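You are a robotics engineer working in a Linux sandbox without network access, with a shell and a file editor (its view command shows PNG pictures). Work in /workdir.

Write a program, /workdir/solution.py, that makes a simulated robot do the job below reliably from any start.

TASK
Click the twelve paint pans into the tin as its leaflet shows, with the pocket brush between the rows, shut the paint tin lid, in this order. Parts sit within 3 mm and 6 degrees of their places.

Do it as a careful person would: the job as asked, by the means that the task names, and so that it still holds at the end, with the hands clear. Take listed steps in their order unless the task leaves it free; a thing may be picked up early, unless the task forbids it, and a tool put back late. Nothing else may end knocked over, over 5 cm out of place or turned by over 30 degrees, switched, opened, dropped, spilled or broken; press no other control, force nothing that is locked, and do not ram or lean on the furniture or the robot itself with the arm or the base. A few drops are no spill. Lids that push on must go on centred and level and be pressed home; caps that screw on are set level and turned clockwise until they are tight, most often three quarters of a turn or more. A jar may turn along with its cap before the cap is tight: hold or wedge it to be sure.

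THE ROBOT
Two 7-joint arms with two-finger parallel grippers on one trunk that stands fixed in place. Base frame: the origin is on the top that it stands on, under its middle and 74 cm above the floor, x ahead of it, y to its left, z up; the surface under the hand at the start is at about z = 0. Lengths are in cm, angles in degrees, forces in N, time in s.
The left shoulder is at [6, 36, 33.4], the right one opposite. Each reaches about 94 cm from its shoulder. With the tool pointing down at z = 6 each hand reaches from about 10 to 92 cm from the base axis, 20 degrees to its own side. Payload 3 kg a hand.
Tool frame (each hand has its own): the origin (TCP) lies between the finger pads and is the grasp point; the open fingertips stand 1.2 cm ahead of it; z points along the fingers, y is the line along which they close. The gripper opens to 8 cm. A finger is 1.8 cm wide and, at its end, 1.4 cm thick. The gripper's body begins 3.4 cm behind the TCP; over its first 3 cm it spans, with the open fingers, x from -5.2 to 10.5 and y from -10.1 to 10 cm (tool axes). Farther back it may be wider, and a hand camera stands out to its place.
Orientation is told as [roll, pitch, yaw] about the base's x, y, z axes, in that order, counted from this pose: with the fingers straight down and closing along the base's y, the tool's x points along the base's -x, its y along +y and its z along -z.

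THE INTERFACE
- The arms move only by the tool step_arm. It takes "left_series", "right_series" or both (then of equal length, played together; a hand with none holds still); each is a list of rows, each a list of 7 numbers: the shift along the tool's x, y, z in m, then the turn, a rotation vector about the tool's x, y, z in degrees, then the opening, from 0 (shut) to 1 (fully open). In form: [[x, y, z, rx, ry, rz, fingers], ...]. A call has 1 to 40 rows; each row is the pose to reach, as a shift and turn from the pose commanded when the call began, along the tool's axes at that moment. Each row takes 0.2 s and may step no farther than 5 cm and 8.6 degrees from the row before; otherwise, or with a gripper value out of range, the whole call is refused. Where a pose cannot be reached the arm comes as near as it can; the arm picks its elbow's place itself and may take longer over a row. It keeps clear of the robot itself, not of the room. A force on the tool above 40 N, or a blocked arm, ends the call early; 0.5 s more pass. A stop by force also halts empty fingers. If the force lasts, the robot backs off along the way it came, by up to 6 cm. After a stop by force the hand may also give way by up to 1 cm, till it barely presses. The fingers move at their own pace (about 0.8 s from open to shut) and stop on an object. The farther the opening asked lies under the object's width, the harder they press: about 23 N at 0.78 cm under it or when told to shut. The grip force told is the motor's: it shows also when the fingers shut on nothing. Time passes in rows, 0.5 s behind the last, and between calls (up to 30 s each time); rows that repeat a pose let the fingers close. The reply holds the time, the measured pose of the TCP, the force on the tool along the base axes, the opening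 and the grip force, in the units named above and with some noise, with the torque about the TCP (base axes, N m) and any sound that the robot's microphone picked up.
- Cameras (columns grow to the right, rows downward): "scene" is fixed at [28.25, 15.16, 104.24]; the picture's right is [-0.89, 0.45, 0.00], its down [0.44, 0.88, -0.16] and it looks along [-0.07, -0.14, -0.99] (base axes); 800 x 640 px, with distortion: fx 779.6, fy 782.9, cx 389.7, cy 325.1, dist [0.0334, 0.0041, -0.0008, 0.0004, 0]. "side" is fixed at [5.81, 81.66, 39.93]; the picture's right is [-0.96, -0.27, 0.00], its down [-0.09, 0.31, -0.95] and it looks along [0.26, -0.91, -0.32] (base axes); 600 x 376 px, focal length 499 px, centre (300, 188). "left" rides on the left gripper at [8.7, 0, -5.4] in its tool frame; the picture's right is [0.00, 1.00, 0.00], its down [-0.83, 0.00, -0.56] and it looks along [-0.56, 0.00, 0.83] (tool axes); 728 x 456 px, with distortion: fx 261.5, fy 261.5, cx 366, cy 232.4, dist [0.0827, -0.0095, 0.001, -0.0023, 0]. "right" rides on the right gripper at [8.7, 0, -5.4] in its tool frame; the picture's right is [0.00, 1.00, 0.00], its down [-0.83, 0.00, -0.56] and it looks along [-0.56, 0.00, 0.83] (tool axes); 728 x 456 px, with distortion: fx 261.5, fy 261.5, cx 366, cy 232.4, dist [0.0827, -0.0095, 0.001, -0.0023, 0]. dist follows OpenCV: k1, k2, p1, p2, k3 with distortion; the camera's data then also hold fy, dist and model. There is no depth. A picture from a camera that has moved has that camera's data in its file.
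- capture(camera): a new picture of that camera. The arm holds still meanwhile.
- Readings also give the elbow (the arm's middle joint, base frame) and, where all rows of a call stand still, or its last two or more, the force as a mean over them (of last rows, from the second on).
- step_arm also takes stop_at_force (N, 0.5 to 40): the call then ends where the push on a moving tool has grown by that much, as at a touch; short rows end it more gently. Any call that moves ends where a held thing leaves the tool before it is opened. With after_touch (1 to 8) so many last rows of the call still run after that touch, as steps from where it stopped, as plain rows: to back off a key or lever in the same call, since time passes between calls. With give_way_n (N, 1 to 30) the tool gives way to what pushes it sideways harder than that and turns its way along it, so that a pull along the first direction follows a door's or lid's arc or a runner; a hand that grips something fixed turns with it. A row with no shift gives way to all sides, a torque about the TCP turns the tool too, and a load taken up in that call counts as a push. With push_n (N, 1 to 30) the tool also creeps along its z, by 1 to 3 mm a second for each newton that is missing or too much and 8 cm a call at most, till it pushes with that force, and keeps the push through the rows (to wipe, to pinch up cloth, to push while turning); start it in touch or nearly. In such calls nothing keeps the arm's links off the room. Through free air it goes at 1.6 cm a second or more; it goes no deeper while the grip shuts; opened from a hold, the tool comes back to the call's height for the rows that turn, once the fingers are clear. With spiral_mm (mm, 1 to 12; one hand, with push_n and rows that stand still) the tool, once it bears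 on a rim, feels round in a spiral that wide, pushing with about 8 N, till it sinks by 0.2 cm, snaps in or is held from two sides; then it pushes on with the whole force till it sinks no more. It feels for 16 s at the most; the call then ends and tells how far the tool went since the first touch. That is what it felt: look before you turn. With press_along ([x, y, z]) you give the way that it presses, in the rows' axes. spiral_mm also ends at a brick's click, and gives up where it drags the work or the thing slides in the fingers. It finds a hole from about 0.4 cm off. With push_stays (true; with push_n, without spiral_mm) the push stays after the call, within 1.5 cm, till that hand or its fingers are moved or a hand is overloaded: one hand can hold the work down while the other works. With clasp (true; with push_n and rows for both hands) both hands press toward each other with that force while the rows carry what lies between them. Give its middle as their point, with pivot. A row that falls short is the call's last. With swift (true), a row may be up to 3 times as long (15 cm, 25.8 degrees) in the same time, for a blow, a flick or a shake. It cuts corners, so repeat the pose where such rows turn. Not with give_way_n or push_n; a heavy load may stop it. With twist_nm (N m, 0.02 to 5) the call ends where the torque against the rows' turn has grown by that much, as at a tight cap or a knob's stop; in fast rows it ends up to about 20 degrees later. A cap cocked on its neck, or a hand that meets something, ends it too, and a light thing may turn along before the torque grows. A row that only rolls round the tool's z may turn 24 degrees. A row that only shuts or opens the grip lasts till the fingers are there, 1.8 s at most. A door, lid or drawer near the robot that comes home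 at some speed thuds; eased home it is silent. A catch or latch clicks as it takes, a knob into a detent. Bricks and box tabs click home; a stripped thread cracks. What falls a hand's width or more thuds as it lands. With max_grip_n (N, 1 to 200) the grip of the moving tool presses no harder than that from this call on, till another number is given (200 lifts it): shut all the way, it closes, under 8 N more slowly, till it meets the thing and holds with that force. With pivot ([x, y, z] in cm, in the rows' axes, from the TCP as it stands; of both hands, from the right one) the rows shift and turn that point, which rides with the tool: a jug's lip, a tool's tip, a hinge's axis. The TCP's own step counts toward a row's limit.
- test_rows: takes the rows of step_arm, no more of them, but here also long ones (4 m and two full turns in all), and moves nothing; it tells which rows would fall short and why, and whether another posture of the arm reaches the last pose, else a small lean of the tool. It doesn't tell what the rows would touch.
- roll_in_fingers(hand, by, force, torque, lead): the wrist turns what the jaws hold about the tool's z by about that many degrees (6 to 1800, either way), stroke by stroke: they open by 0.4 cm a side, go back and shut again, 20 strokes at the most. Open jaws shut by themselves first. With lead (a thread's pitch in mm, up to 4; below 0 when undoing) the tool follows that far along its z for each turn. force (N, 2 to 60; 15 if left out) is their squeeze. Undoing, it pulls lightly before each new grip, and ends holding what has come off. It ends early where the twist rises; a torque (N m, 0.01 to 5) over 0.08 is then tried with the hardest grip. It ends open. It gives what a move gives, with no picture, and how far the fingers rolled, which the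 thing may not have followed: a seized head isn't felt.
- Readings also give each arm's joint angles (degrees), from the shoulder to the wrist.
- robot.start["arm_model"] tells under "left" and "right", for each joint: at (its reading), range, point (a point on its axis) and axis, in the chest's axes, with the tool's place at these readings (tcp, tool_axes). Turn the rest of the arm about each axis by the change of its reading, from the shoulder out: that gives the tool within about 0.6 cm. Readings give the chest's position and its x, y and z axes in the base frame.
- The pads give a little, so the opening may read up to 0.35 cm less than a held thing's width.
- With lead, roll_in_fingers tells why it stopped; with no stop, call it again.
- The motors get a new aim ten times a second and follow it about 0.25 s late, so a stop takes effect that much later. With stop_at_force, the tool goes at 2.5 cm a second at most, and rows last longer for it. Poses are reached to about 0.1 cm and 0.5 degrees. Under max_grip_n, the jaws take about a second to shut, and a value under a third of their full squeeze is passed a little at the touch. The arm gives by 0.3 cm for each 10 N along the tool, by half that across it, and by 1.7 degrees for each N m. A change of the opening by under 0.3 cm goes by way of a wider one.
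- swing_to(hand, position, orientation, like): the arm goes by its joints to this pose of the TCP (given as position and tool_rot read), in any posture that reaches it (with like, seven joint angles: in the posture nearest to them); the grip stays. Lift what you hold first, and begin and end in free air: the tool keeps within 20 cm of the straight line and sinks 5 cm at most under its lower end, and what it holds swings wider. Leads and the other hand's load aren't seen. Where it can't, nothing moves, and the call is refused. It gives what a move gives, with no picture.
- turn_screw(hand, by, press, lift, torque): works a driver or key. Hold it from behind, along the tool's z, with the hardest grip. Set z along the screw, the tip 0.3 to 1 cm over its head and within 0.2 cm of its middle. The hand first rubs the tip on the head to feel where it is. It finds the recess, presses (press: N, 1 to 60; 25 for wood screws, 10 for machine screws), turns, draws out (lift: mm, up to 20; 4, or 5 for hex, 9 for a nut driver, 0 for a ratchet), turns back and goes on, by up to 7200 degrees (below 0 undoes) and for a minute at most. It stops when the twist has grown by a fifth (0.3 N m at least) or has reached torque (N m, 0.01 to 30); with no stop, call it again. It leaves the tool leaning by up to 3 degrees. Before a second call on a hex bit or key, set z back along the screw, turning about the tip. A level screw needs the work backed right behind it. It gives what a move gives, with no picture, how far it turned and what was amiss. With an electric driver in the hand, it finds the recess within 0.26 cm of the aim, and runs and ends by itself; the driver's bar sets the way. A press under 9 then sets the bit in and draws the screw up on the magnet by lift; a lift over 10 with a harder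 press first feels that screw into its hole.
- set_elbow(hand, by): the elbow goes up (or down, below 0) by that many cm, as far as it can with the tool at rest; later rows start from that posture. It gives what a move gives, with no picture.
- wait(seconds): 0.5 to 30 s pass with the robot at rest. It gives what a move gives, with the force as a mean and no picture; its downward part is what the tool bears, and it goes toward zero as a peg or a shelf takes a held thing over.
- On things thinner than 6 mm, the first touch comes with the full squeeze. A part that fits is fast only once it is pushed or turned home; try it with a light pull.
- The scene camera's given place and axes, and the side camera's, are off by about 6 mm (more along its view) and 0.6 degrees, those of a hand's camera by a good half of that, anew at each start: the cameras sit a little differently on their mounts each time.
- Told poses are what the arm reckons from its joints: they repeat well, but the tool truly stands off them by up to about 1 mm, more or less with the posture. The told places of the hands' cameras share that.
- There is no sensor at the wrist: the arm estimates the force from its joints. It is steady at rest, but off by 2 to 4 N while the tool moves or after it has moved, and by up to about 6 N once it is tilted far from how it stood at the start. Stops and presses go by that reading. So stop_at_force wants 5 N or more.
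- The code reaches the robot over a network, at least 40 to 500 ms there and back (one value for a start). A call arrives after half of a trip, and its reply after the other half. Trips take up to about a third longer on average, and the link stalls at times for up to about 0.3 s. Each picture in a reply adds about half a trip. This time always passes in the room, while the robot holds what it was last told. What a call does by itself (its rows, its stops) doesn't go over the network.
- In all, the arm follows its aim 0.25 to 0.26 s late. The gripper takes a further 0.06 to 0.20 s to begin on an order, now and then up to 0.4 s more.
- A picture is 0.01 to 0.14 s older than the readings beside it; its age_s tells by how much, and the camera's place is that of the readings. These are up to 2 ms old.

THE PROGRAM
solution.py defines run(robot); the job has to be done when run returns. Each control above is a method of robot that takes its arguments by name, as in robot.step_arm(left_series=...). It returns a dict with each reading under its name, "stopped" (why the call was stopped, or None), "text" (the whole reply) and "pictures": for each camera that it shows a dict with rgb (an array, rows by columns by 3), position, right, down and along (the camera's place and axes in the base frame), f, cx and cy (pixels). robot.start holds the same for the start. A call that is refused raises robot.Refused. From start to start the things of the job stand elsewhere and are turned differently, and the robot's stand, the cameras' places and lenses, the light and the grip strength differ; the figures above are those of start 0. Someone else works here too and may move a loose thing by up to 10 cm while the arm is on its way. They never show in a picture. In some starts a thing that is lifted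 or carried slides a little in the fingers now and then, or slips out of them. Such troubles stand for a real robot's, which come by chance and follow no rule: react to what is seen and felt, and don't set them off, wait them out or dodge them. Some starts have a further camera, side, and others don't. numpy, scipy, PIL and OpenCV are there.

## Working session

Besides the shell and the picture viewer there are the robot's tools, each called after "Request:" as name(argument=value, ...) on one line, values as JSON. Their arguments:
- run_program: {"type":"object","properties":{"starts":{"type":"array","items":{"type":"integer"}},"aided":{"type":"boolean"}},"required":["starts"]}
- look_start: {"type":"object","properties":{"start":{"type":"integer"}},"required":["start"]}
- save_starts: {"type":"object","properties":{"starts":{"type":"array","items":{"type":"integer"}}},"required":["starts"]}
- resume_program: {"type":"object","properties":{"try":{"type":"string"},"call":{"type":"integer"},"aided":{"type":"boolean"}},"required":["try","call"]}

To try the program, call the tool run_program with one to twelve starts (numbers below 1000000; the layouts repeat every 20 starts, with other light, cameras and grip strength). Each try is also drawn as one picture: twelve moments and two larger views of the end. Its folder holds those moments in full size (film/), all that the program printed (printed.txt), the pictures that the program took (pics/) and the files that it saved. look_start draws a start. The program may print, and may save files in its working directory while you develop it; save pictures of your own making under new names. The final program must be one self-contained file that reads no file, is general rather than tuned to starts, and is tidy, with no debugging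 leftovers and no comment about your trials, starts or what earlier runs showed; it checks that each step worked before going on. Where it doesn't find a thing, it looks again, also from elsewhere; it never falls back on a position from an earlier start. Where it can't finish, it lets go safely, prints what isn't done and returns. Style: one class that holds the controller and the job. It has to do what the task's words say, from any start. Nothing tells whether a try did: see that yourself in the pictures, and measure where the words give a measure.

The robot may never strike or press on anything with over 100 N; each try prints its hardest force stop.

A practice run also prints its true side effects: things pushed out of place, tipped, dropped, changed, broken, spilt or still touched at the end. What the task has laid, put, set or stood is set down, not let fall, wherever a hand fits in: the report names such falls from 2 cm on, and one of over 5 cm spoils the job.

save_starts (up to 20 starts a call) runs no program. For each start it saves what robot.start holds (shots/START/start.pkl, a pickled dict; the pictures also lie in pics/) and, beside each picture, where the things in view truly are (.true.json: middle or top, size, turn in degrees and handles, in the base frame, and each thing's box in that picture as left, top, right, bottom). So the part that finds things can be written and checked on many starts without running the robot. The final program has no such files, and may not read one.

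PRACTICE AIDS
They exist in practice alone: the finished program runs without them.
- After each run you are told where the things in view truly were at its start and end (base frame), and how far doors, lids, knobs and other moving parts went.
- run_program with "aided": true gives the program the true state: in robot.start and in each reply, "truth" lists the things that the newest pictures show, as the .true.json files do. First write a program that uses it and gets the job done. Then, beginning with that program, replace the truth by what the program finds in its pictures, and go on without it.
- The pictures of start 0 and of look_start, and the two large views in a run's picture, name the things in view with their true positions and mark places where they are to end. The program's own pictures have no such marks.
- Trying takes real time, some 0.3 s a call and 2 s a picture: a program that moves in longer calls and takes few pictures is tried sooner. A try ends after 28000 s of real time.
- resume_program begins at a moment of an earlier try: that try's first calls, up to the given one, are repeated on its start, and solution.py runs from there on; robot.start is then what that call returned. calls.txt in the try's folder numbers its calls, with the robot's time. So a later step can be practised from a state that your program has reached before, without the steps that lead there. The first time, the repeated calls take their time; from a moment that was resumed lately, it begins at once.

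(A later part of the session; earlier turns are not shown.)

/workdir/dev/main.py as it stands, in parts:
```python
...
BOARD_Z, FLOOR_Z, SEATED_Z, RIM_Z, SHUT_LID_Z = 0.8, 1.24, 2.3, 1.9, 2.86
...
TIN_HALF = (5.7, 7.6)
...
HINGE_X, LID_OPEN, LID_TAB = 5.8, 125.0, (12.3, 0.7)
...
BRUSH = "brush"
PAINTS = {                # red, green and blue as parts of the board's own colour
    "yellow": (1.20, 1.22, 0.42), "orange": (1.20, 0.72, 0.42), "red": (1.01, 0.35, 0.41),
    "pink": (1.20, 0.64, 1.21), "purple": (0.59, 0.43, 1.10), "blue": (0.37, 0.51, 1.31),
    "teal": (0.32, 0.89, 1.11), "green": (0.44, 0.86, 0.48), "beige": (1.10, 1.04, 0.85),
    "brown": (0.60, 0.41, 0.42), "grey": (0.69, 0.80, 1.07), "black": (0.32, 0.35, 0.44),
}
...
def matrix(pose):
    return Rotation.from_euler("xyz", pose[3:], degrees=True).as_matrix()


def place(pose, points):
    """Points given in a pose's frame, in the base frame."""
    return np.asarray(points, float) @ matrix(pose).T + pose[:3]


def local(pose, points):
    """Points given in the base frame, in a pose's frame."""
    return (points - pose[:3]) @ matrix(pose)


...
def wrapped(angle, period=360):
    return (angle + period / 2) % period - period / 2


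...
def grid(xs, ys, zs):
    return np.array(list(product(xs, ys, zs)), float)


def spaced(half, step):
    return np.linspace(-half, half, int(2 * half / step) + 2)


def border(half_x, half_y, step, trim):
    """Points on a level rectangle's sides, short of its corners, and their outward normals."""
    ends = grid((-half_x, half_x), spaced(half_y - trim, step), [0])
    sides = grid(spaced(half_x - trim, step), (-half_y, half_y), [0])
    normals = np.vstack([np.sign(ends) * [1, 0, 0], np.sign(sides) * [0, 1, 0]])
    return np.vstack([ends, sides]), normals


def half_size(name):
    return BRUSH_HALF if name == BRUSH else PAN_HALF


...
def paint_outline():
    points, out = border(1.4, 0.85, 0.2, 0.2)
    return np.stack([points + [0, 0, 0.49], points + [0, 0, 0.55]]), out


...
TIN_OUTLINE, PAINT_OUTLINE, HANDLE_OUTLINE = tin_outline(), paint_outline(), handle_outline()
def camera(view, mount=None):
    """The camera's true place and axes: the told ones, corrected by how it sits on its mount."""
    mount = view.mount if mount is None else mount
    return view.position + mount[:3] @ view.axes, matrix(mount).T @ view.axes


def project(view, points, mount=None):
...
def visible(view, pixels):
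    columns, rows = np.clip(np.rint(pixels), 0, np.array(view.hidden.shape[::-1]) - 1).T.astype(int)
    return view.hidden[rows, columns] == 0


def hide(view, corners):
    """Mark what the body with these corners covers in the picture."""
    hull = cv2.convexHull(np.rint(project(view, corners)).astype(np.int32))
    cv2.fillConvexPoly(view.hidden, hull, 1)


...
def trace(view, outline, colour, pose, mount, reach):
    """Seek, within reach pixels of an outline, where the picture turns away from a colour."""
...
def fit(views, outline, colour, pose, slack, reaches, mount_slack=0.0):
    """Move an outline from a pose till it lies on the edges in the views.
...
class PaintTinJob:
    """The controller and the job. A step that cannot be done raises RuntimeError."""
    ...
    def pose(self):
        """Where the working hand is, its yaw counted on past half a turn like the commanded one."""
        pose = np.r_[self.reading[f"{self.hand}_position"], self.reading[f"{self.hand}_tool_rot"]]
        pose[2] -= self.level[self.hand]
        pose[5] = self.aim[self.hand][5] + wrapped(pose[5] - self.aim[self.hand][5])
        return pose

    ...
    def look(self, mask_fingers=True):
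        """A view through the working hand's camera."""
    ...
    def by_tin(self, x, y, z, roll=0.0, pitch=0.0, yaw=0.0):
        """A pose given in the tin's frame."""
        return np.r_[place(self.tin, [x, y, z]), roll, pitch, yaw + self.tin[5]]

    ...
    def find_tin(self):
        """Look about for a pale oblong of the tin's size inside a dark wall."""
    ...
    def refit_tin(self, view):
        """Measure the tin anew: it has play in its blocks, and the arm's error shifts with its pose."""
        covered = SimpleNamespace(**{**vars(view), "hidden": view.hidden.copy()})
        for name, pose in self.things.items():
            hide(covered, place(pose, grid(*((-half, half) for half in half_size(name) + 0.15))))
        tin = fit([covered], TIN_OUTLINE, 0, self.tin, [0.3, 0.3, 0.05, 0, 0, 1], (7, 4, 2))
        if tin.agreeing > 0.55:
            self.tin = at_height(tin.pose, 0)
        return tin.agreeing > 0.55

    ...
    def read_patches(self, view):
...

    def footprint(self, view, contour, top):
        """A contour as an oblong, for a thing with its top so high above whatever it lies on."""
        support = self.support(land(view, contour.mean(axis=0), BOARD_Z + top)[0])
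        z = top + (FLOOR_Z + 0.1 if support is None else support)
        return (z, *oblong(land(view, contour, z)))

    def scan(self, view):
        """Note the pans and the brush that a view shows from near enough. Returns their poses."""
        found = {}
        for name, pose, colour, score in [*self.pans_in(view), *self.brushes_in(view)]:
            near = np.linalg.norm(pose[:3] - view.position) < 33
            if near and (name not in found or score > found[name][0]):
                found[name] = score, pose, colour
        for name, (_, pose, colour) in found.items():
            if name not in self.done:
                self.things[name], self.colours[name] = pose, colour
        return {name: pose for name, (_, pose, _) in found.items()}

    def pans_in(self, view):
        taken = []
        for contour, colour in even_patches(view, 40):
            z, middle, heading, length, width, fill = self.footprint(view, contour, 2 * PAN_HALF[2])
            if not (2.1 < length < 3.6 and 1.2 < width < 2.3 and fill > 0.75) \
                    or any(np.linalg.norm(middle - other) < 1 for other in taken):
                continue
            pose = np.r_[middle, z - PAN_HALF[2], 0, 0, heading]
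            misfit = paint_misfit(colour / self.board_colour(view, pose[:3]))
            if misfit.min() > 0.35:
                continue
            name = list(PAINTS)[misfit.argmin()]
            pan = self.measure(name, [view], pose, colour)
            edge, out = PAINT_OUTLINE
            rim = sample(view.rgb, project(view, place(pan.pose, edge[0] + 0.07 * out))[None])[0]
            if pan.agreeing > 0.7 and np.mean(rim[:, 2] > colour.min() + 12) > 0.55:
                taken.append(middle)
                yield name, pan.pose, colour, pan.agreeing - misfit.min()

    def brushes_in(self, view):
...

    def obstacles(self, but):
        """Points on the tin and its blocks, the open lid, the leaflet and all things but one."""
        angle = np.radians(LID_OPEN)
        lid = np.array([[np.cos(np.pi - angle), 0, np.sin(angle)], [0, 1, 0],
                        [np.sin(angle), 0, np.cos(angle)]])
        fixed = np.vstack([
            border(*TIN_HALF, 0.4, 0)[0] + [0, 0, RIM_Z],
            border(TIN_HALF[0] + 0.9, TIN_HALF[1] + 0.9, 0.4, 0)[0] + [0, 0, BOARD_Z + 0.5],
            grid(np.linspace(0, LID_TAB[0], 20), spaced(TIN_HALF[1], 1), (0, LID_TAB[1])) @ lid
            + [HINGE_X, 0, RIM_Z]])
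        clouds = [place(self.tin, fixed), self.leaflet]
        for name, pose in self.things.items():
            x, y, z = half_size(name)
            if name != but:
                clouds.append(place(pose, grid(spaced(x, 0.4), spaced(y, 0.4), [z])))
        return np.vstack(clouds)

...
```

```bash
        """Ways to take a thing. Those that can end in the tin are upright, shallow and across it."""
        half = half_size(name)
        quarters = (-2, 0, 2, -4, 4) if final or name == BRUSH else range(-3, 4)
        pitches = (0,) if final else (0, 20, 33, -15)
        depths = (0.7,) if name == BRUSH else (0.35, 0.18) if final else (0.7, 0.35)
        for hand, quarter, pitch, (rank, depth), room in product(
                SIDES, quarters, pitches, enumerate(depths), (1.2, 0.6)):
            tilt = np.radians(abs(pitch))
            z = pose[2] + half[2] - depth + FINGERTIP * np.cos(tilt) + 0.9 * np.sin(tilt)
            grip = np.r_[pose[:2], z, 0, pitch, pose[5] + 90 * quarter]
            span = 2 * half[1 - quarter % 2]
            hard = max(strain(hand, grip), strain(hand, at_height(grip, TRAVEL_Z)))
            cost = 3 * hard + 8 * rank + 3 * (room < 1) + abs(pitch) / 15 + 2 * (hand != self.hand)
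            if hard < 8:
                yield SimpleNamespace(name=name, hand=hand, thing=pose, grip=grip, span=span,
                                      opening=span + room, final=final, cost=cost)

    def direct_plans(self, name, pose):
        """Plans that take a thing from a pose straight to its place."""
        goal = self.goal(name)
        for plan in self.grips(name, pose, final=True):
            if name == BRUSH:
                # The wrist leans away from the lid, and the fingers stay above the pans.
                yaw = wrapped(plan.grip[5] + goal[5] - pose[5])
                plan.drop = np.r_[goal[:2], SEATED_Z + FINGERTIP + 0.35, -8 * np.sign(yaw), 0, yaw]
            else:
                plan.drop = at_height(goal, SEATED_Z + FINGERTIP + 0.1)
            plan.cost += 3 * strain(plan.hand, plan.drop) + abs(plan.drop[5] - plan.grip[5]) / 200
            yield plan

    def free_spots(self, name):
        """Poses on the board where a thing has room, and from which it is easily put in."""
        obstacles = self.obstacles(but=name)
        half = half_size(name)
        for x, y, yaw in product((3, 0, -3), (-26, -22, -18, -14, 14, 18, 22, 26), range(-150, 181, 30)):
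            spot = self.by_tin(x, y, BOARD_Z + half[2], yaw=yaw)
            if (np.abs(local(spot, obstacles)) < half + [1.2, 2.5, 1.5]).all(1).any():
                continue
            if any(plan.cost < 3 and self.clear(obstacles, plan.grip, plan.opening)
                   for plan in self.direct_plans(name, spot)):
                yield spot

    def shifting_plans(self, name):
        """Plans that first move a thing to a better spot, for one that is hard to get at."""
        pose, obstacles = self.things[name], self.obstacles(but=name)
        spots = list(self.free_spots(name))
        for plan in self.grips(name, pose, final=False):
            if not self.clear(obstacles, plan.grip, plan.opening):
                continue
            options = []
            for spot in spots:
                shift, turn = spot[:3] - pose[:3], wrapped(spot[5] - pose[5])
                drop = plan.grip + [*shift, 0, 0, turn]
                if np.linalg.norm(shift) > 3 or abs(turn) > 20:
                    cost = 3 * strain(plan.hand, drop) + np.linalg.norm(shift) / 8 + abs(turn) / 60
                    options.append((cost, drop))
            usable = (option for option in sorted(options, key=lambda option: option[0])
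                      if self.clear(obstacles, option[1], plan.opening))
            for cost, drop in islice(usable, 2):
                yield SimpleNamespace(**{**vars(plan), "cost": plan.cost + cost, "drop": drop})

    def routes(self, plan, obstacles):
        """Free ways from a plan's grip to above its drop, the lowest first."""
        half = half_size(plan.name)
        under = plan.grip[2] - plan.thing[2] + half[2]
        load = (half[0] + 0.4, max(half[1], plan.span / 2) + 0.4, under + 0.2)
        x, y, _ = local(self.tin, plan.grip[:3])
        middle = (y + local(self.tin, plan.drop[:3])[1]) / 2
        for extra in (0, 3.5, 9):
            z = max(SEATED_Z + 0.65 + under, plan.grip[2] + 0.8) + extra
            start, end = at_height(plan.grip, z), at_height(plan.drop, z)
            corners = [np.r_[place(self.tin, [via_x, via_y, z]), turned[3:]]
                       for via_x, via_y, turned in product((x, -3), (y, middle), (start, end))]
            for way in [[start, end]] + [[start, corner, end] for corner in corners]:
                poses = along(start, way, 1.5, 8)
                limit = max(strain(plan.hand, start), strain(plan.hand, end)) + 1
                if all(strain(plan.hand, pose) < limit and self.clear(obstacles, pose, plan.span, load)
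                       for pose in poses):
                    yield way
                    break

    def choose(self, pending):
        """The best plan for any pending thing that keeps clear of the others and is in reach."""
        direct = [plan for name in pending for plan in self.direct_plans(name, self.things[name])]
        for plans in ((plan for plan in direct if plan.cost < 7),
                      (plan for name in pending for plan in self.shifting_plans(name)),
                      (plan for plan in direct if plan.cost >= 7)):
            for plan in sorted(plans, key=lambda plan: plan.cost)[:40]:
                obstacles = self.obstacles(but=plan.name)
                if not all(self.clear(obstacles, at_height(plan.grip, plan.grip[2] + up), plan.opening)
                           for up in (0, 2, 4, 7)):
                    continue
                for way in islice(self.routes(plan, obstacles), 2):
                    self.use(plan.hand)
                    if self.reaches(*self.way_to(plan.grip), *way, plan.drop):
                        plan.way = way
                        return plan
        raise RuntimeError(f"no way to take: {', '.join(pending)}")

    # ----------------------------------------------------------------------------- handling

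    def home_in(self, plan):
        """Come down over a thing, looking twice, and shift the plan's grip to where it truly is."""
        name, views = plan.name, []
        for z in (TRAVEL_Z, plan.grip[2] + 4):
            above = at_height(plan.grip, z)
            if not self.move(*self.way_to(above), above, opening=plan.opening + 2):
                self.park()
                return False
            views.append(self.look())
            del self.things[name]
            self.scan(views[-1])
            if name not in self.things or np.linalg.norm((self.things[name] - plan.thing)[:2]) > 1.2:
                return False
        thing = self.measure(name, views, self.things[name], self.colours[name])
        self.things[name] = thing.pose
        turn = wrapped(thing.pose[5] - plan.thing[5], 360 if name == BRUSH else 180)
        plan.grip = plan.grip + [*(thing.pose - plan.thing)[:3], 0, 0, turn]
        plan.thing = thing.pose
        return (thing.agreeing > 0.6 and abs(turn) < 10
                and self.clear(self.obstacles(but=name), plan.grip, plan.opening))

    def take(self, plan):
        """Grip a thing, and note how it sits in the fingers."""
        self.move(at_height(plan.grip, plan.grip[2] + 2), opening=plan.opening)
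        self.touch(plan.grip[2], 8, step=0.4)
        del self.things[plan.name]
        if self.pose()[2] < plan.grip[2] + 0.15:
            self.set_fingers(0)
            if abs(self.width() + 0.1 - plan.span) < 0.3:
                seat = local(self.pose(), plan.thing[:3]) * [1, 0, 1]
                self.held = SimpleNamespace(name=plan.name, span=plan.span, seat=seat,
                                            turn=plan.thing[5] - plan.grip[5])
                return True
            self.set_fingers(plan.opening)
        self.rise(3)
        return False

    def still_held(self):
        """Whether the thing is still between the fingers. If it is not, the hand rises."""
        if self.held and abs(self.width() + 0.1 - self.held.span) > 0.4:
            if self.width() > 0.3:
                self.set_down()
            self.held = None
            self.rise(3)
        return self.held is not None

    def carry(self, plan):
        plan.way[0] = at_height(plan.grip, plan.way[0][2])
        arrived = self.move(*plan.way, plan.way[-1], step=2.5)
        if self.still_held() and not arrived:
            self.set_down()
        return self.held is not None

    def set_down(self):
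        """Lower what is held till it stands, and let go."""
        if self.held is None:
            return
        held, self.held = self.held, None
        under = self.pose()[2] - place(self.pose(), held.seat)[2] + half_size(held.name)[2]
        self.touch((self.support(self.pose()) or 0.0) + under - 0.03, 6, step=0.3)
        pose = self.pose()
        self.set_fingers(held.span + 0.8)
        self.rise(3)
        self.things[held.name] = np.r_[place(pose, held.seat), 0, 0, wrapped(pose[5] + held.turn)]

    def put_in(self, plan):
        """Line the held thing up with its place by sight, let it in, and press a pan home."""
        name, held = plan.name, self.held
        view = self.look(mask_fingers=False)
        tool = self.pose()
        expected = np.r_[place(tool, held.seat), 0, 0, tool[5] + held.turn]
        outline = HANDLE_OUTLINE if name == BRUSH else PAINT_OUTLINE
        seen = fit([view], outline, self.colours[name], expected, [0.4, 0.4, 0.01, 0, 0, 1], (9, 4, 2))
        self.hide_fingers(view)
        self.things[name] = seen.pose
        self.refit_tin(view)
        del self.things[name]
        seat = local(tool, seen.pose[:3])
        self.seen = (seen, seat, expected)
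        seat[0] = (seat[0] + held.seat[0]) / 2

        goal = self.goal(name)
        drop = plan.drop.copy()
        drop[5] += wrapped(goal[5] - held.turn - drop[5], 180)
        drop[:2] += goal[:2] - place(drop, seat)[:2]
        self.move(at_height(drop, tool[2]))
        self.sounds.clear()
        self.touch(drop[2], 6, step=0.3)
        for _ in range(2):
            error = (drop - self.pose()) * [1, 1, 0, 0, 0, 0]
            if np.linalg.norm(error) > 0.04:
                self.move(self.aim[self.hand] + error)
        if not self.still_held():
            return
        self.held = None
        self.set_fingers(held.span + 0.7)
        self.rise(0.8)
        if name == BRUSH:
            self.rise(3)
        else:
            self.set_fingers(0)
            self.press(name)

    def press(self, name):
        """Press the pan under the shut fingers. It is done once it has been heard to snap in."""
        self.touch(SEATED_Z + FINGERTIP - 0.25, 10)
        self.rise(1.5)
        if any("snap" in sound for sound in self.sounds):
            self.done.add(name)
            self.things[name] = self.goal(name)

    def nudge(self, name):
        """Slide a thing that lies almost in its place the rest of the way with a fingertip."""
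        self.nudges[name] = self.nudges.get(name, 0) + 1
        shift, turn = self.offset(name)
        if name == BRUSH and shift < 0.15 and turn < 4:
            self.done.add(name)
            return
        pose, goal = self.things.pop(name), self.goal(name)
        top = pose[2] + half_size(name)[2] + FINGERTIP
        if not self.visit(np.r_[pose[:2], top + 0.8, 0, 0, self.tin[5]], opening=0):
            raise RuntimeError(f"the {name} is out of reach")
        self.sounds.clear()
        self.touch(top - 0.6, 5, step=0.1)
        end = np.r_[goal[:2], self.pose()[2] - 0.15, 0, 0, self.tin[5]]
        self.move(at_height(self.aim[self.hand], end[2]), end, step=0.1)
        if name == BRUSH:
            self.rise(2)
            return
        circle = np.radians(np.arange(0, 720, 45))
        self.move(*(end + [0.2 * np.cos(a), 0.2 * np.sin(a), 0, 0, 0, 0] for a in circle), end)
        self.press(name)

    def shut_lid(self):
        """Tip the lid over between the fingers, ease it down, and press it shut."""
        for _ in range(3):
            self.lower_lid()
            shut = SHUT_LID_Z + FINGERTIP
            if not self.visit(self.by_tin(-4, 0, shut + 2), opening=0):
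                break
            self.touch(shut - 0.35, 12)
            height = self.pose()[2]
            self.rise(3)
            if abs(height - shut) < 0.15:
                self.lid_shut = True
                return
            if height > shut:
                raise RuntimeError("something keeps the lid from shutting")
        raise RuntimeError("the lid did not come down")

    def lower_lid(self):
        """One finger pushes the lid's tab from behind, then the other lets it slide down."""
        angles = np.r_[LID_OPEN + 3:60:-4, 60:4:-2.5]
        cosine, sine = np.cos(np.radians(angles)), np.sin(np.radians(angles))
        tab_x = HINGE_X - LID_TAB[0] * cosine + LID_TAB[1] * sine
        tab_z = RIM_Z + LID_TAB[0] * sine + LID_TAB[1] * cosine
        openings = np.interp(angles, (30, 55), (8.0, 3.4))
        # The front finger draws up along the tab as it goes, so that it cannot wedge the lid.
        depth = np.interp(angles, (5, 60, 100), (0.2, 2.2, 1.4))
        lead = np.interp(angles, (55, 75, 90), (0.0, 2.6, 2.6))
        xs = np.minimum.accumulate(tab_x - lead + openings / 2)
        zs = np.maximum(tab_z - depth, SHUT_LID_Z + 0.5) + FINGERTIP
        hands = sorted(SIDES, key=lambda hand: max(
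            strain(hand, self.by_tin(xs[-1], 0, z, yaw=-90 * SIDES[hand])) for z in (zs[-1], TRAVEL_Z)))
        for hand in hands:
            self.use(hand)
            arc = [self.by_tin(x, 0, z, yaw=-90 * SIDES[hand]) for x, z in zip(xs, zs)]
            above = at_height(arc[0], TRAVEL_Z + 1)
            if self.reaches(*self.way_to(above), *arc[::4], arc[-1]):
                self.travel(above, opening=openings[0])
                if not self.touch(arc[0][2], 8, step=0.5):
                    self.play(arc, list(openings), stop_at_force=12)
                self.move(at_height(self.aim[self.hand], TRAVEL_Z))
                return
        raise RuntimeError("the lid is out of reach")


def run(robot):
    PaintTinJob(robot).run()
E
python -c "
import sys; sys.path.insert(0,'dev'); import main; print([o[0].shape for o in (main.TIN_OUTLINE,main.PAINT_OUTLINE,main.HANDLE_OUTLINE)])"; wc -l dev/main.py; grep -n "test_rows" -A3 dev/e*.py | head -30
```

```text
[(2, 304, 3), (2, 42, 3), (17, 32, 3)]
1018 dev/main.py
dev/e7.py:6:        return robot.test_rows(**{h+'_series':rows})
dev/e7.py-7-    c.go('left',([59,19.6,29],None),([40,36,26],None))
dev/e7.py-8-    h='right'
dev/e7.py-9-    c.go(h,([30,-14,14],rot()))
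--
dev/e9.py:6:        return robot.test_rows(**{h+'_series':rows})['text']
dev/e9.py-7-    def J(h): print('   ',c.last[h+'_position'],c.last[h+'_tool_rot'],c.last[h+'_joint angles'],c.last[h+'_elbow'])
dev/e9.py-8-    def code(t):
dev/e9.py-9-        if 'every row' in t: return '.'
```

```bash
cd /workdir; cat > dev/off.py <<'E'
import sys,pickle,time,numpy as np,cv2; sys.path.insert(0,'dev')
import main; from main import *
np.set_printoptions(precision=2,suppress=True,linewidth=190)
class Fake:
    class Refused(Exception): pass
    def __init__(s): s.start=pickle.load(open('shots/0/start.pkl','rb'))
    def capture(s,camera): return {'pictures':{camera:s.p}}
def view(j,p,**kw):
    j.robot.p=p; j.hand=p['cam']; j.reading=p['read']; h=j.hand
    j.aim[h]=np.r_[p['read'][h+'_position'],p['read'][h+'_tool_rot']]
    return j.look(**kw)
def truth_of(T,name):
    t=T['pocket brush' if name=='brush' else name+' paint pan']; return np.r_[t['centre'],t['yaw']+90]
E
cat > dev/t6.py <<'E'
from off import *
M=pickle.load(open('/tmp/mounts2.pkl','rb'))
E=[]
for s in (3,16,9,2):
    S=pickle.load(open(f'runs/014_start{s}/shots.pkl','rb')); d={(p['cam'],p['tag']):p for p in S}
    T={t['name']:t for p in S for t in p['truth']}
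    j=PaintTinJob(Fake())
    for h in('right','left'):
        j.visit=lambda pose,opening=None:(view(j,d[h,'top']),True)[1]
        t0=time.time(); j.find_tin(); print(s,h,'tin',j.tin,T['paint tin']['centre'],round(time.time()-t0,2))
        views=[]
        for tag in('top','c0','c180'):
            views.append(view(j,d[h,tag]))
            tin=fit(views,TIN_OUTLINE,0,j.tin,[.5,.5,0,0,0,1],(12,7,4,2),.35); j.tin=tin.pose
            for v in views: v.mount=j.mount[h]=tin.mount
        print('   ',j.tin,tin.mount,M[s,h],round(tin.agreeing,2))
        j.slots={}; ok=j.read_patches(view(j,d[h,'leaf']))
        print('    leaf',ok,' '.join(k[:3] for k in j.slots),j.slots.get('brush'),j.leaflet.min(0),j.leaflet.max(0),T['paint tin leaflet']['centre'])
        for tag in('top','surv','c0','c90','c180'):
            v=view(j,d[h,tag]); t0=time.time()
            al=[*j.pans_in(v),*j.brushes_in(v)]; e=[]
            for n,p,c,sc in al:
                t=truth_of(T,n); q=np.r_[p[:3]-t[:3],wrapped(p[5]-t[3]+90,180)]; e.append(q); E.append((n,*q))
                if np.abs(q[:3]).max()>.2 or abs(q[3])>2.5 or sc<.6: print('      !',n,q,round(sc,2),p)
            exp=[n for n in [*PAINTS,'brush'] if n not in [a[0] for a in al] and visible(v,project(v,truth_of(T,n)[None,:3]+[[1.5,1.5,.5],[-1.5,1.5,.5],[1.5,-1.5,.5],[-1.5,-1.5,.5]])).all()]
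            print('   ',tag,len(al),'missing',exp,'err',np.mean(e,0),np.abs(e).max(0),round(time.time()-t0,2))
E
python dev/t6.py
```

```text
3 right tin [25.27 -3.2   0.    0.    0.   -0.13] [25.5, -3.5, 1.4] 0.03
    [25.51 -3.49  0.    0.    0.    0.15] [-0.2  -0.03  0.57 -0.29 -0.15 -0.27] [-0.18  0.02  0.58 -0.15 -0.22 -0.14] 0.9
    leaf True yel ora red pin pur blu tea gre bei bro gre bla bru (0, 0, np.float64(1.74), 0, 0, 90) [ 48.52 -24.85  -0.32] [65.48 19.21 28.35] [57.7, -2.9, 13.3]
      ! red [ 0.06 -0.03 -0.05 89.89] 0.9 [ 19.46 -28.03   1.35   0.     0.   -81.11]
      ! grey [ 0.05 -0.02 -0.05 89.81] 0.99 [ 20.05 -23.02   1.35   0.     0.    -1.19]
      ! green [ 0.02 -0.01 -0.05 89.59] 0.89 [ 19.52 -15.11   1.35   0.     0.   -59.41]
      ! orange [ -0.06   0.    -0.05 -89.62] 0.89 [19.94 16.    1.35  0.    0.   -1.62]
      ! purple [ -0.05   0.01  -0.05 -89.73] 0.98 [19.95 10.01  1.35  0.    0.   -7.73]
      ! yellow [ 0.03 -0.   -0.05 89.78] 0.84 [ 26.43 -16.3    1.35   0.     0.     8.78]
      ! brown [  0.06  -0.05  -0.05 -89.98] 0.9 [ 28.06 -29.05   1.35   0.     0.     8.02]
      ! pink [ -0.11   0.05  -0.05 -89.55] 0.94 [27.89 22.05  1.35  0.    0.    7.45]
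      ! blue [ 0.05 -0.03 -0.05 89.83] 0.89 [ 28.05 -23.03   1.35   0.     0.     1.83]
      ! beige [-0.14 -0.35  0.59 89.51] 0.78 [27.86  9.65  1.99  7.75 -1.55 -5.49]
      ! teal [ -0.07   0.06  -0.05 -89.81] 0.93 [27.93 16.06  1.35  0.    0.    1.19]
    top 12 missing [] err [-0.01 -0.02  0.01  7.48] [ 0.14  0.35  0.59 89.98] 0.34
      ! black [ -0.09  -0.02  -0.05 -89.58] 0.93 [ 18.31  23.58   1.35   0.     0.   -42.58]
      ! purple [ -0.04  -0.03  -0.04 -89.89] 0.98 [19.96  9.97  1.36  0.    0.   -7.89]
      ! orange [ -0.06  -0.02  -0.04 -89.87] 0.83 [19.94 15.98  1.36  0.    0.   -1.87]
      ! pink [-0.07 -0.01 -0.05 89.41] 0.68 [27.93 21.99  1.35  0.    0.    6.41]
      ! teal [ -0.06   0.    -0.05 -89.83] 0.93 [27.94 16.    1.35  0.    0.    1.17]
    surv 5 missing ['beige'] err [ -0.06  -0.01  -0.05 -53.95] [ 0.09  0.03  0.05 89.89] 0.21
      ! yellow [ 0.04 -0.05 -0.04 89.88] 0.78 [ 26.44 -16.35   1.36   0.     0.     8.88]
      ! beige [ -0.04   0.06  -0.04 -89.53] 0.91 [27.96 10.06  1.36  0.    0.   -4.53]
    c0 2 missing ['brush'] err [-0.    0.01 -0.04  0.18] [ 0.04  0.06  0.04 89.88] 0.13
      ! beige [ -0.02   0.07  -0.05 -89.06] 0.77 [27.98 10.07  1.35  0.    0.   -4.06]
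      ! purple [ -0.04   0.04  -0.05 -89.75] 0.98 [19.96 10.04  1.35  0.    0.   -7.75]
      ! orange [ -0.05   0.08  -0.05 -89.96] 0.9 [19.95 16.08  1.35  0.    0.   -1.96]
      ! black [ -0.1    0.19  -0.05 -89.95] 0.79 [ 18.3   23.79   1.35   0.     0.   -42.95]
      ! teal [ -0.02   0.16  -0.05 -88.53] 0.98 [27.98 16.16  1.35  0.    0.    2.47]
      ! pink [ -0.04   0.27  -0.05 -89.41] 0.94 [27.96 22.27  1.35  0.    0.    7.59]
    c90 6 missing [] err [ -0.05   0.13  -0.05 -89.44] [ 0.1   0.27  0.05 89.96] 0.24
      ! beige [  0.06  -0.31   0.24 -89.23] 0.96 [28.06  9.69  1.64 -0.62  0.76 -4.23]
      ! yellow [  0.04  -0.    -0.04 -89.81] 0.85 [ 26.44 -16.3    1.36   0.     0.     9.19]
      ! purple [-0.03  0.02 -0.05 89.98] 0.99 [19.97 10.02  1.35  0.    0.   -8.02]
      ! orange [ -0.04   0.03  -0.05 -89.78] 0.91 [19.96 16.03  1.35  0.    0.   -1.78]
      ! green [-0.01 -0.04 -0.04 89.51] 0.88 [ 19.49 -15.14   1.36   0.     0.   -59.49]
      ! grey [ -0.01  -0.11  -0.05 -89.96] 0.97 [ 19.99 -23.11   1.35   0.     0.    -0.96]
    c180 6 missing [] err [  0.    -0.07   0.   -29.88] [ 0.06  0.31  0.24 89.98] 0.22
3 left tin [25.1  -3.91  0.    0.    0.    0.04] [25.5, -3.5, 1.4] 0.01
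    [25.57 -3.57  0.    0.    0.   -0.04] [ 0.27  0.26  0.13 -0.42  0.1   0.2 ] [ 0.22  0.26  0.11 -0.3   0.31  0.26] 0.92
    leaf True yel ora red pin pur blu tea gre bei bro gre bla bru (0, 0, np.float64(1.74), 0, 0, 90) [ 48.53 -24.99  -0.5 ] [65.57 19.03 28.42] [57.7, -2.9, 13.3]
      ! red [  0.03  -0.17  -0.05 -89.96] 0.88 [ 19.43 -28.17   1.35   0.     0.   -80.96]
      ! grey [ 0.15  0.34  0.51 88.76] 0.97 [ 20.15 -22.66   1.91   0.09   1.24  -2.24]
      ! green [ 0.04 -0.08 -0.05 89.23] 0.88 [ 19.54 -15.18   1.35   0.     0.   -59.77]
      ! orange [  0.08  -0.14  -0.05 -89.84] 0.92 [20.08 15.86  1.35  0.    0.   -1.84]
      ! purple [  0.07  -0.1   -0.05 -89.89] 0.97 [20.07  9.9   1.35  0.    0.   -7.89]
      ! yellow [  0.06  -0.1   -0.05 -89.84] 0.75 [ 26.46 -16.4    1.35   0.     0.     9.16]
      ! pink [  0.02  -0.16  -0.05 -89.76] 0.96 [28.02 21.84  1.35  0.    0.    7.24]
      ! brown [ 0.07 -0.24 -0.05 89.77] 0.88 [ 28.07 -29.24   1.35   0.     0.     7.77]
      ! teal [ 0.04 -0.11 -0.05 89.96] 0.93 [28.04 15.89  1.35  0.    0.    0.96]
      ! beige [ -0.02  -0.42   0.52 -88.72] 0.78 [27.98  9.58  1.92  7.56  1.08 -3.72]
      ! blue [  0.06  -0.18  -0.05 -89.93] 0.88 [ 28.06 -23.18   1.35   0.     0.     2.07]
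      ! brush [22.36 20.29 -0.8  -1.09] 0.88 [57.86 -3.21  0.5   0.    0.   88.91]
    top 13 missing [] err [  1.78   1.46  -0.01 -20.84] [22.36 20.29  0.8  89.96] 0.31
      ! green [ 0.05 -0.05 -0.05 89.4 ] 0.91 [ 19.55 -15.15   1.35   0.     0.   -59.6 ]
      ! red [ 0.04 -0.08 -0.05 89.4 ] 0.93 [ 19.44 -28.08   1.35   0.     0.   -81.6 ]
      ! grey [  0.23   0.03   0.67 -89.28] 0.96 [ 20.23 -22.97   2.07  -2.3   -3.48  -0.28]
      ! yellow [  0.    -0.32   1.19 -89.56] 0.92 [ 26.4  -16.62   2.59   3.38   1.34   9.44]
      ! brown [  0.07  -0.1   -0.05 -89.95] 0.94 [ 28.07 -29.1    1.35   0.     0.     8.05]
      ! blue [  0.06  -0.06  -0.05 -89.96] 0.87 [ 28.06 -23.06   1.35   0.     0.     2.04]
      ! brush [-0.13  0.2   0.46 -1.51] 1.0 [ 35.37 -23.3    1.76   0.     3.71  88.49]
    surv 7 missing [] err [  0.04  -0.06   0.3  -25.92] [ 0.23  0.32  1.19 89.96] 0.18
      ! yellow [ -0.09   0.21   0.29 -89.5 ] 0.79 [ 26.31 -16.09   1.69   0.56  -0.72   9.5 ]
      ! beige [  0.03  -0.08  -0.05 -89.85] 0.95 [28.03  9.92  1.35  0.    0.   -4.85]
      ! grey [24.59 28.45 -0.05  1.74] 0.63 [ 44.59   5.45   1.35   0.     0.   -89.26]
    c0 3 missing ['brush'] err [  8.18   9.53   0.06 -59.2 ] [24.59 28.45  0.29 89.85] 0.14
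      ! green [ 0.03 -0.18 -0.05 89.4 ] 0.87 [ 19.53 -15.28   1.35   0.     0.   -59.6 ]
      ! yellow [  0.1   -0.18  -0.05 -88.9 ] 0.75 [ 26.5  -16.48   1.35   0.     0.    10.1 ]
      ! grey [  0.04  -0.39  -0.05 -88.74] 0.79 [ 20.04 -23.39   1.35   0.     0.     0.26]
      ! brown [  0.12  -0.51  -0.05 -89.11] 0.95 [ 28.12 -29.51   1.35   0.     0.     8.89]
      ! blue [  0.1   -0.36  -0.05 -89.93] 0.89 [ 28.1  -23.36   1.35   0.     0.     2.07]
      ! red [-0.01 -0.5  -0.05 89.5 ] 0.95 [ 19.39 -28.5    1.35   0.     0.    98.5 ]
    c90 6 missing [] err [  0.06  -0.35  -0.05 -29.63] [ 0.12  0.51  0.05 89.93] 0.16
      ! beige [  0.18  -0.45   0.31 -89.75] 0.94 [28.18  9.55  1.71 -0.5   0.59 -4.75]
      ! yellow [ 0.07 -0.08 -0.04 89.97] 0.73 [ 26.47 -16.38   1.36   0.     0.     8.97]
      ! grey [ 0.05 -0.12 -0.05 89.82] 0.97 [ 20.05 -23.12   1.35   0.     0.    -1.18]
      ! purple [ 0.05 -0.02 -0.05 89.86] 0.99 [20.05  9.98  1.35  0.    0.   -8.14]
      ! orange [ 0.06  0.02 -0.05 89.97] 0.94 [20.06 16.02  1.35  0.    0.   -2.03]
      ! green [ 0.04 -0.1  -0.04 89.47] 0.86 [ 19.54 -15.2    1.36   0.     0.   -59.53]
    c180 6 missing [] err [ 0.07 -0.13  0.01 59.89] [ 0.18  0.45  0.31 89.97] 0.23
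16 right tin [ 30.28 -13.25   0.     0.     0.    -0.3 ] [30.5, -13.5, 1.4] 0.02
    [ 30.56 -13.49   0.     0.     0.     0.23] [-0.19  0.25 -0.3  -0.27 -0.02 -0.49] [-0.16  0.21 -0.3  -0.35 -0.14 -0.24] 0.9Traceback (most recent call last):
  File "/workdir/dev/t6.py", line 18, in <module>
    print('    leaf',ok,' '.join(k[:3] for k in j.slots),j.slots.get('brush'),j.leaflet.min(0),j.leaflet.max(0),T['paint tin leaflet']['centre'])
                                                                                                                ~^^^^^^^^^^^^^^^^^^^^^
KeyError: 'paint tin leaflet'
```

```bash
cd /workdir; cat > dev/t7.py <<'E'
from off import *
from scipy.optimize import least_squares
M=pickle.load(open('/tmp/mounts2.pkl','rb'))
rows=[]
for s in (3,16,9,2):
    S=pickle.load(open(f'runs/014_start{s}/shots.pkl','rb')); d={(p['cam'],p['tag']):p for p in S}
    T={t['name']:t for p in S for t in p['truth']}
    j=PaintTinJob(Fake()); j.tin=np.r_[T['paint tin']['centre'][:2],0,0,0,0.]
    for h in('right','left'):
        j.mount[h]=M[s,h]
        for tag in('top','surv','c0','c90','c180'):
            v=view(j,d[h,tag])
            for n,p,c,sc in j.pans_in(v):
                t=truth_of(T,n)
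                if np.linalg.norm(p[:2]-t[:2])>1: continue
                f=fit([v],PAINT_OUTLINE,c,np.r_[t[:2],1.35,0,0,p[5]],[.6,.6,0,0,0,10],(5,3,2))
                pts,found,normal,_=trace(v,PAINT_OUTLINE,c,f.pose,v.mount,2)
                P=place(f.pose,pts); res=((found-project(v,P))*normal).sum(1)   # + = outside
                side=np.where(np.abs(pts[:,0])>1.35,0,1); sg=np.sign(pts[np.arange(len(pts)),side])
                for k in(0,1):
                    a=(side==k)&(sg>0); b=(side==k)&(sg<0)
                    if a.sum()<4 or b.sum()<4: continue
                    e=np.eye(3)[k]; sc_=((project(v,place(f.pose,pts+.01*e*sg[:,None]))-project(v,P))*normal).sum(1)*100
                    ray=local(f.pose,camera(v)[0]); tan=abs(ray[k])/ray[2]
                    rows.append((list(PAINTS).index(n),k,(np.median(res[a])+np.median(res[b]))/2,sc_[side==k].mean(),tan,s*2+(h=='left'),(f.pose[:2]-t[:2])@matrix(f.pose)[:2,k]*np.sign(ray[k])))
R=np.array(rows)
for k in(0,1):
    r=R[R[:,1]==k]; A=np.c_[r[:,3],r[:,3]*r[:,4],np.eye(12)[r[:,0].astype(int)]]
    x=least_squares(lambda x:A@x-r[:,2],np.zeros(14),loss='soft_l1',f_scale=.2).x
    print('axis',k,len(r),'dsize',x[0].round(3),'per tan',x[1].round(3),'bias',dict(zip(PAINTS,x[2:].round(2).tolist())),'rms',np.std(A@x-r[:,2]).round(2))
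    print('  by cam',[(int(c),np.median((r[:,2]-A@x)[r[:,5]==c]).round(2).item()) for c in np.unique(r[:,5])])
    print('  shift toward camera vs tan',np.polyfit(r[:,4],r[:,6],1))
E
python dev/t7.py
```

```text
axis 0 239 dsize 0.037 per tan -0.02 bias {'yellow': -0.46, 'orange': -0.33, 'red': -0.44, 'pink': -0.3, 'purple': -0.34, 'blue': -0.45, 'teal': -0.34, 'green': -0.39, 'beige': -0.22, 'brown': -0.49, 'grey': -0.28, 'black': -0.45} rms 0.19
  by cam [(4, 0.12), (5, 0.01), (6, 0.06), (7, 0.12), (18, -0.02), (19, -0.02), (32, -0.05), (33, -0.26)]
  shift toward camera vs tan [-0.05  0.02]
axis 1 241 dsize 0.036 per tan -0.033 bias {'yellow': -0.37, 'orange': -0.25, 'red': -0.32, 'pink': -0.13, 'purple': -0.25, 'blue': -0.33, 'teal': -0.35, 'green': -0.33, 'beige': -0.04, 'brown': -0.34, 'grey': -0.26, 'black': -0.29} rms 0.19
  by cam [(4, 0.09), (5, -0.01), (6, 0.02), (7, 0.11), (18, 0.01), (19, -0.02), (32, -0.03), (33, -0.25)]
  shift toward camera vs tan [-0.07  0.03]
```

```bash
cd /workdir; python - <<'E'
s=open('dev/main.py').read()
def rep(a,b):
    global s
    assert s.count(a)==1,(s.count(a),a); s=s.replace(a,b)
rep('''    points, out = border(1.4, 0.85, 0.2, 0.2)
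    return np.stack([points + [0, 0, 0.49], points + [0, 0, 0.55]]), out''','''    points, out = border(1.435, 0.885, 0.2, 0.2)
    return points[None] + [0, 0, 0.58], out''')
rep("edge[0] + 0.07 * out","edge[0] + 0.05 * out")
a=s.index('        outline = HANDLE_OUTLINE if name == BRUSH else PAINT_OUTLINE\n        roll =')
b=s.index('    def footprint(')
s=s[:a]+'''        outline = HANDLE_OUTLINE if name == BRUSH else PAINT_OUTLINE
        slack = [0.6, 0.6, 0.3 * len(views), 0 if name == BRUSH else 5, 5, 10]
        loose = fit(views, outline, colour, pose, slack, (6, 3, 2))
        support = self.support(loose.pose)
        if support is None:
            return loose
        start = np.r_[pose[:2], support + half_size(name)[2], 0, 0, pose[5]]
        flat = fit(views, outline, colour, start, [0.6, 0.6, 0.01, 0, 0, 10], (7, 3, 2))
        raised = len(views) > 1 and abs(loose.pose[2] - start[2]) > 0.35
        return loose if raised or flat.agreeing < min(0.75, loose.agreeing) else flat

'''+s[b:]
rep('''        found = {}
        for name, pose, colour, score in''','''        found = {}
        for corners in (self.lid(), self.leaflet):
            hide(view, corners)
        for name, pose, colour, score in''')
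a=s.index('    def obstacles(self, but):')
b=s.index('        for name, pose in self.things.items():\n            x, y, z = half_size(name)')
s=s[:a]+'''    def lid(self):
        """Points on the open lid."""
        sheet = grid(-np.linspace(0, LID_TAB[0], 20), spaced(TIN_HALF[1], 1), (0, LID_TAB[1]))
        return place(self.by_tin(HINGE_X, 0, RIM_Z, pitch=LID_OPEN), sheet)

    def obstacles(self, but):
        """Points on the tin and its blocks, the open lid, the leaflet and all things but one."""
        rim = border(*TIN_HALF, 0.4, 0)[0] + [0, 0, RIM_Z]
        blocks = border(TIN_HALF[0] + 0.9, TIN_HALF[1] + 0.9, 0.4, 0)[0] + [0, 0, BOARD_Z + 0.5]
        clouds = [place(self.tin, rim), place(self.tin, blocks), self.lid(), self.leaflet]
'''+s[b:]
rep('''    hull = cv2.convexHull(np.rint(project(view, corners)).astype(np.int32))
    cv2.fillConvexPoly(view.hidden, hull, 1)''','''    ahead = corners[(corners - view.position) @ view.axes[2] > 1]
    if len(ahead):
        hull = cv2.convexHull(np.rint(project(view, ahead)).astype(np.int32))
        cv2.fillConvexPoly(view.hidden, hull, 1)''')
open('dev/main.py','w').write(s)
t=open('dev/t6.py').read()
t=t.replace("wrapped(p[5]-t[3]+90,180)","wrapped(p[5]-t[3],180)").replace(",T['paint tin leaflet']['centre'])",")").replace("np.abs(q[:3]).max()>.2","np.abs(q[:3]).max()>.3 or n=='brush'")
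t=t.replace("            al=[","            hide(v,j.lid());hide(v,j.leaflet)\n            al=[").replace("for tag in('top','c0','c180')","for tag in('surv','c0','c180')").replace("'leaf',ok","'leaf',ok")
t=t.replace("print('    leaf',ok,' '.join(k[:3] for k in j.slots),j.slots.get('brush'),","print('    leaf',ok,''.join(k[:2] for k in j.slots),")
t=t.replace("            print('   ',tag,len(al)","            if exp or tag in('top','surv'): print('   ',tag,len(al)").replace("print(s,h,'tin',j.tin,T['paint tin']['centre'],round(time.time()-t0,2))","print(s,h)")
open('dev/t6.py','w').write(t)
E
python dev/t6.py
```

```text
3 right
    [25.53 -3.49  0.    0.    0.    0.31] [-0.23  0.05  0.59 -0.02 -0.   -0.41] [-0.18  0.02  0.58 -0.15 -0.22 -0.14] 0.87
    leaf True yeorrepipubltegrbebrgrblbr [ 48.51 -24.79  -0.38] [65.46 19.24 28.27]
      ! brush [  0.1    0.31   0.   -89.85] 0.88 [ 35.6  -23.19   1.3    0.     0.    90.15]
    top 12 missing [] err [-0.01  0.05 -0.03 -7.36] [ 0.2   0.31  0.2  89.85] 0.31
    surv 5 missing ['beige'] err [-0.09 -0.02 -0.05  0.12] [0.13 0.03 0.05 1.12] 0.22
    c0 2 missing ['brush'] err [-0.    0.01 -0.05  0.3 ] [0.1  0.04 0.05 0.3 ] 0.12
      ! black [-0.11 -0.31 -0.05  0.32] 0.8 [ 18.29  23.29   1.35   0.     0.   -42.68]
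3 left
    [25.57 -3.57  0.    0.    0.   -0.06] [ 0.22  0.29  0.14 -0.32  0.23  0.33] [ 0.22  0.26  0.11 -0.3   0.31  0.26] 0.9
    leaf True yeorrepipubltegrbebrgrblbr [ 48.52 -25.    -0.44] [65.55 19.09 28.32]
      ! brush [  0.05   0.07   0.   -89.84] 0.88 [ 35.55 -23.43   1.3    0.     0.    90.16]
    top 12 missing [] err [ 0.04 -0.07 -0.03 -7.54] [ 0.09  0.19  0.13 89.84] 0.28
      ! brush [  0.07   0.11   0.   -89.66] 0.91 [ 35.57 -23.39   1.3    0.     0.    90.34]
    surv 7 missing [] err [  0.05  -0.03  -0.04 -12.91] [ 0.11  0.12  0.05 89.66] 0.19
    c0 2 missing ['brush'] err [ 0.04 -0.1  -0.05 -0.16] [0.04 0.12 0.05 0.3 ] 0.1
16 right
    [ 30.55 -13.5    0.     0.     0.     0.09] [-0.18  0.24 -0.29 -0.32 -0.08 -0.31] [-0.16  0.21 -0.3  -0.35 -0.14 -0.24] 0.88
    leaf True yeorrepipubltegrbebrgrblbr [ 53.99 -28.63  -0.4 ] [70.57 15.55 28.41]
      ! brush [ 0.13  0.17  0.   89.95] 0.88 [ 40.63 -33.33   1.3    0.     0.    89.95]
    top 12 missing ['beige'] err [ 0.07  0.02 -0.05  7.55] [ 0.13  0.17  0.05 89.95] 0.46
    surv 6 missing [] err [ 0.01  0.02 -0.05  0.19] [0.04 0.11 0.05 1.4 ] 0.23
      ! brush [  0.21   1.1   -0.   -89.72] 0.66 [ 40.71 -32.4    1.3    0.     0.    90.28]
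16 left
    [ 30.61 -13.79   0.     0.     0.     0.16] [ 0.19  0.23  0.62  0.    0.01 -0.08] [ 0.52  0.16  0.56  0.11 -0.17 -0.04] 0.78
    leaf True yeorrepipubltegrbebrgrblbr [ 54.02 -28.94  -0.42] [70.53 15.23 28.42]
      ! black [ 0.08 -0.31 -0.05  0.65] 0.88 [25.08 11.69  1.35  0.    0.    4.65]
      ! orange [ 0.12 -0.34 -0.05  0.05] 0.91 [25.12  5.66  1.35  0.    0.   -1.95]
      ! purple [ 0.13 -0.32 -0.05  0.11] 0.96 [25.13 -0.32  1.35  0.    0.   -7.89]
      ! pink [ 0.1  -0.31 -0.05  0.76] 0.97 [32.7  10.09  1.35  0.    0.   62.76]
      ! teal [ 0.09 -0.3  -0.05  0.36] 0.93 [33.09  5.7   1.35  0.    0.    1.36]
      ! brush [ 0.22 -0.09  0.   89.73] 0.84 [ 40.72 -33.59   1.3    0.     0.    89.73]
    top 11 missing ['beige'] err [ 0.15 -0.25 -0.05  8.33] [ 0.22  0.34  0.05 89.73] 0.28
      ! yellow [ 0.13 -0.33 -0.05  2.13] 0.68 [ 33.13 -27.33   1.35   0.     0.    -1.87]
      ! brush [  0.13  -0.09   0.   -89.52] 0.88 [ 40.63 -33.59   1.3    0.     0.    90.48]
    surv 7 missing [] err [  0.15  -0.24  -0.04 -12.4 ] [ 0.19  0.33  0.05 89.52] 0.18
      ! beige [ 0.06 -0.31 -0.05  0.15] 0.97 [33.06 -0.31  1.35  0.    0.   -4.85]
    c0 2 missing ['brush'] err [ 0.09 -0.29 -0.05  0.09] [0.13 0.31 0.05 0.15] 0.1
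9 right
    [25.5   1.69  0.    0.    0.    0.  ] [-0.22 -0.05  0.02  0.12  0.11  0.09] [-0.43 -0.04  0.02  0.13  0.07  0.08] 0.76
    leaf True yeorrepipubltegrbebrgrblbr [ 48.08 -24.27  -0.38] [65.13 19.93 28.21]
      ! brush [  0.02   0.4    0.   -89.93] 0.88 [ 35.52 -18.1    1.3    0.     0.    90.07]
    top 13 missing [] err [-0.01  0.22 -0.04 -6.83] [ 0.07  0.4   0.05 89.93] 0.32
    surv 6 missing [] err [-0.01  0.19 -0.05 -0.26] [0.03 0.27 0.05 2.21] 0.17
      ! brush [  0.07   0.67   0.   -89.95] 0.76 [ 35.57 -17.83   1.3    0.     0.    90.05]
      ! beige [-0.   -0.32 -0.05 -0.  ] 0.94 [28.   14.68  1.35  0.    0.   -5.  ]
      ! purple [ 0.   -0.3  -0.05 -0.07] 0.97 [20.   14.7   1.35  0.    0.   -8.07]
9 left
    [25.5   1.51  0.    0.    0.   -0.01] [ 0.15 -0.32  0.45 -0.14  0.51 -0.06] [ 0.21 -0.32  0.45 -0.16  0.39 -0.14] 0.86
    leaf True yeorrepipubltegrbebrgrblbr [ 48.07 -24.49  -0.42] [65.08 19.77 28.27]
      ! brush [ 0.    0.21  0.   89.9 ] 0.84 [ 35.5  -18.29   1.3    0.     0.    89.9 ]
    top 11 missing ['beige'] err [ 0.    0.05 -0.05  8.22] [ 0.03  0.21  0.05 89.9 ] 0.29
      ! brush [ -0.     0.18   0.   -89.99] 0.91 [ 35.5  -18.32   1.3    0.     0.    90.01]
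    surv 7 missing [] err [ -0.     0.01  -0.04 -13.02] [ 0.02  0.18  0.05 89.99] 0.22
2 right
    [30.49 -3.46  0.    0.    0.    0.03] [ 0.15 -0.19 -0.25 -0.13 -0.12  0.01] [ 0.13 -0.19 -0.26 -0.16 -0.15  0.03] 0.85
    leaf True yeorrepipubltegrbebrgrblbr [ 52.58 -23.25  -0.44] [71.27 21.44 28.24]
      ! brush [ -0.21   0.07   0.   -89.94] 0.91 [ 41.79 -25.03   1.3    0.     0.   158.06]
    top 13 missing [] err [-0.06  0.01 -0.03 -7.  ] [ 0.21  0.16  0.22 89.94] 0.35
      ! beige [-0.03  0.12 -0.05 -3.62] 0.73 [32.97 10.12  1.35  0.    0.   -8.62]
    surv 6 missing [] err [-0.03  0.05 -0.05 -0.25] [0.06 0.12 0.05 3.62] 0.19
      ! brush [  0.04  -0.2   -0.14 -87.57] 0.8 [ 42.04 -25.3    1.16   0.     2.52 160.43]
2 left
    [30.5  -3.52  0.    0.    0.   -0.1 ] [-0.   -0.43  0.44 -0.   -0.33  0.03] [ 0.02 -0.43  0.44 -0.04 -0.33 -0.06] 0.85
    leaf True yeorrepipubltegrbebrgrblbr [ 52.67 -23.36  -0.44] [71.18 21.43 28.27]
      ! brush [-0.23  0.01  0.   89.91] 0.88 [ 41.77 -25.09   1.3    0.     0.   157.91]
    top 13 missing [] err [-0.04 -0.02 -0.05  6.83] [ 0.23  0.14  0.05 89.91] 0.32
      ! brush [ -0.19  -0.     0.   -89.83] 0.91 [ 41.81 -25.1    1.3    0.     0.   158.17]
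    surv 7 missing [] err [ -0.05  -0.04  -0.04 -12.91] [ 0.19  0.08  0.05 89.83] 0.21
      ! purple [ 0.24 -0.5  -0.05 -0.26] 0.69 [ 25.94   7.7    1.35   0.     0.   -64.26]
      ! brush [ -0.53   0.42   0.16 -89.17] 0.72 [ 41.47 -24.68   1.46   0.     1.11 158.83]
```

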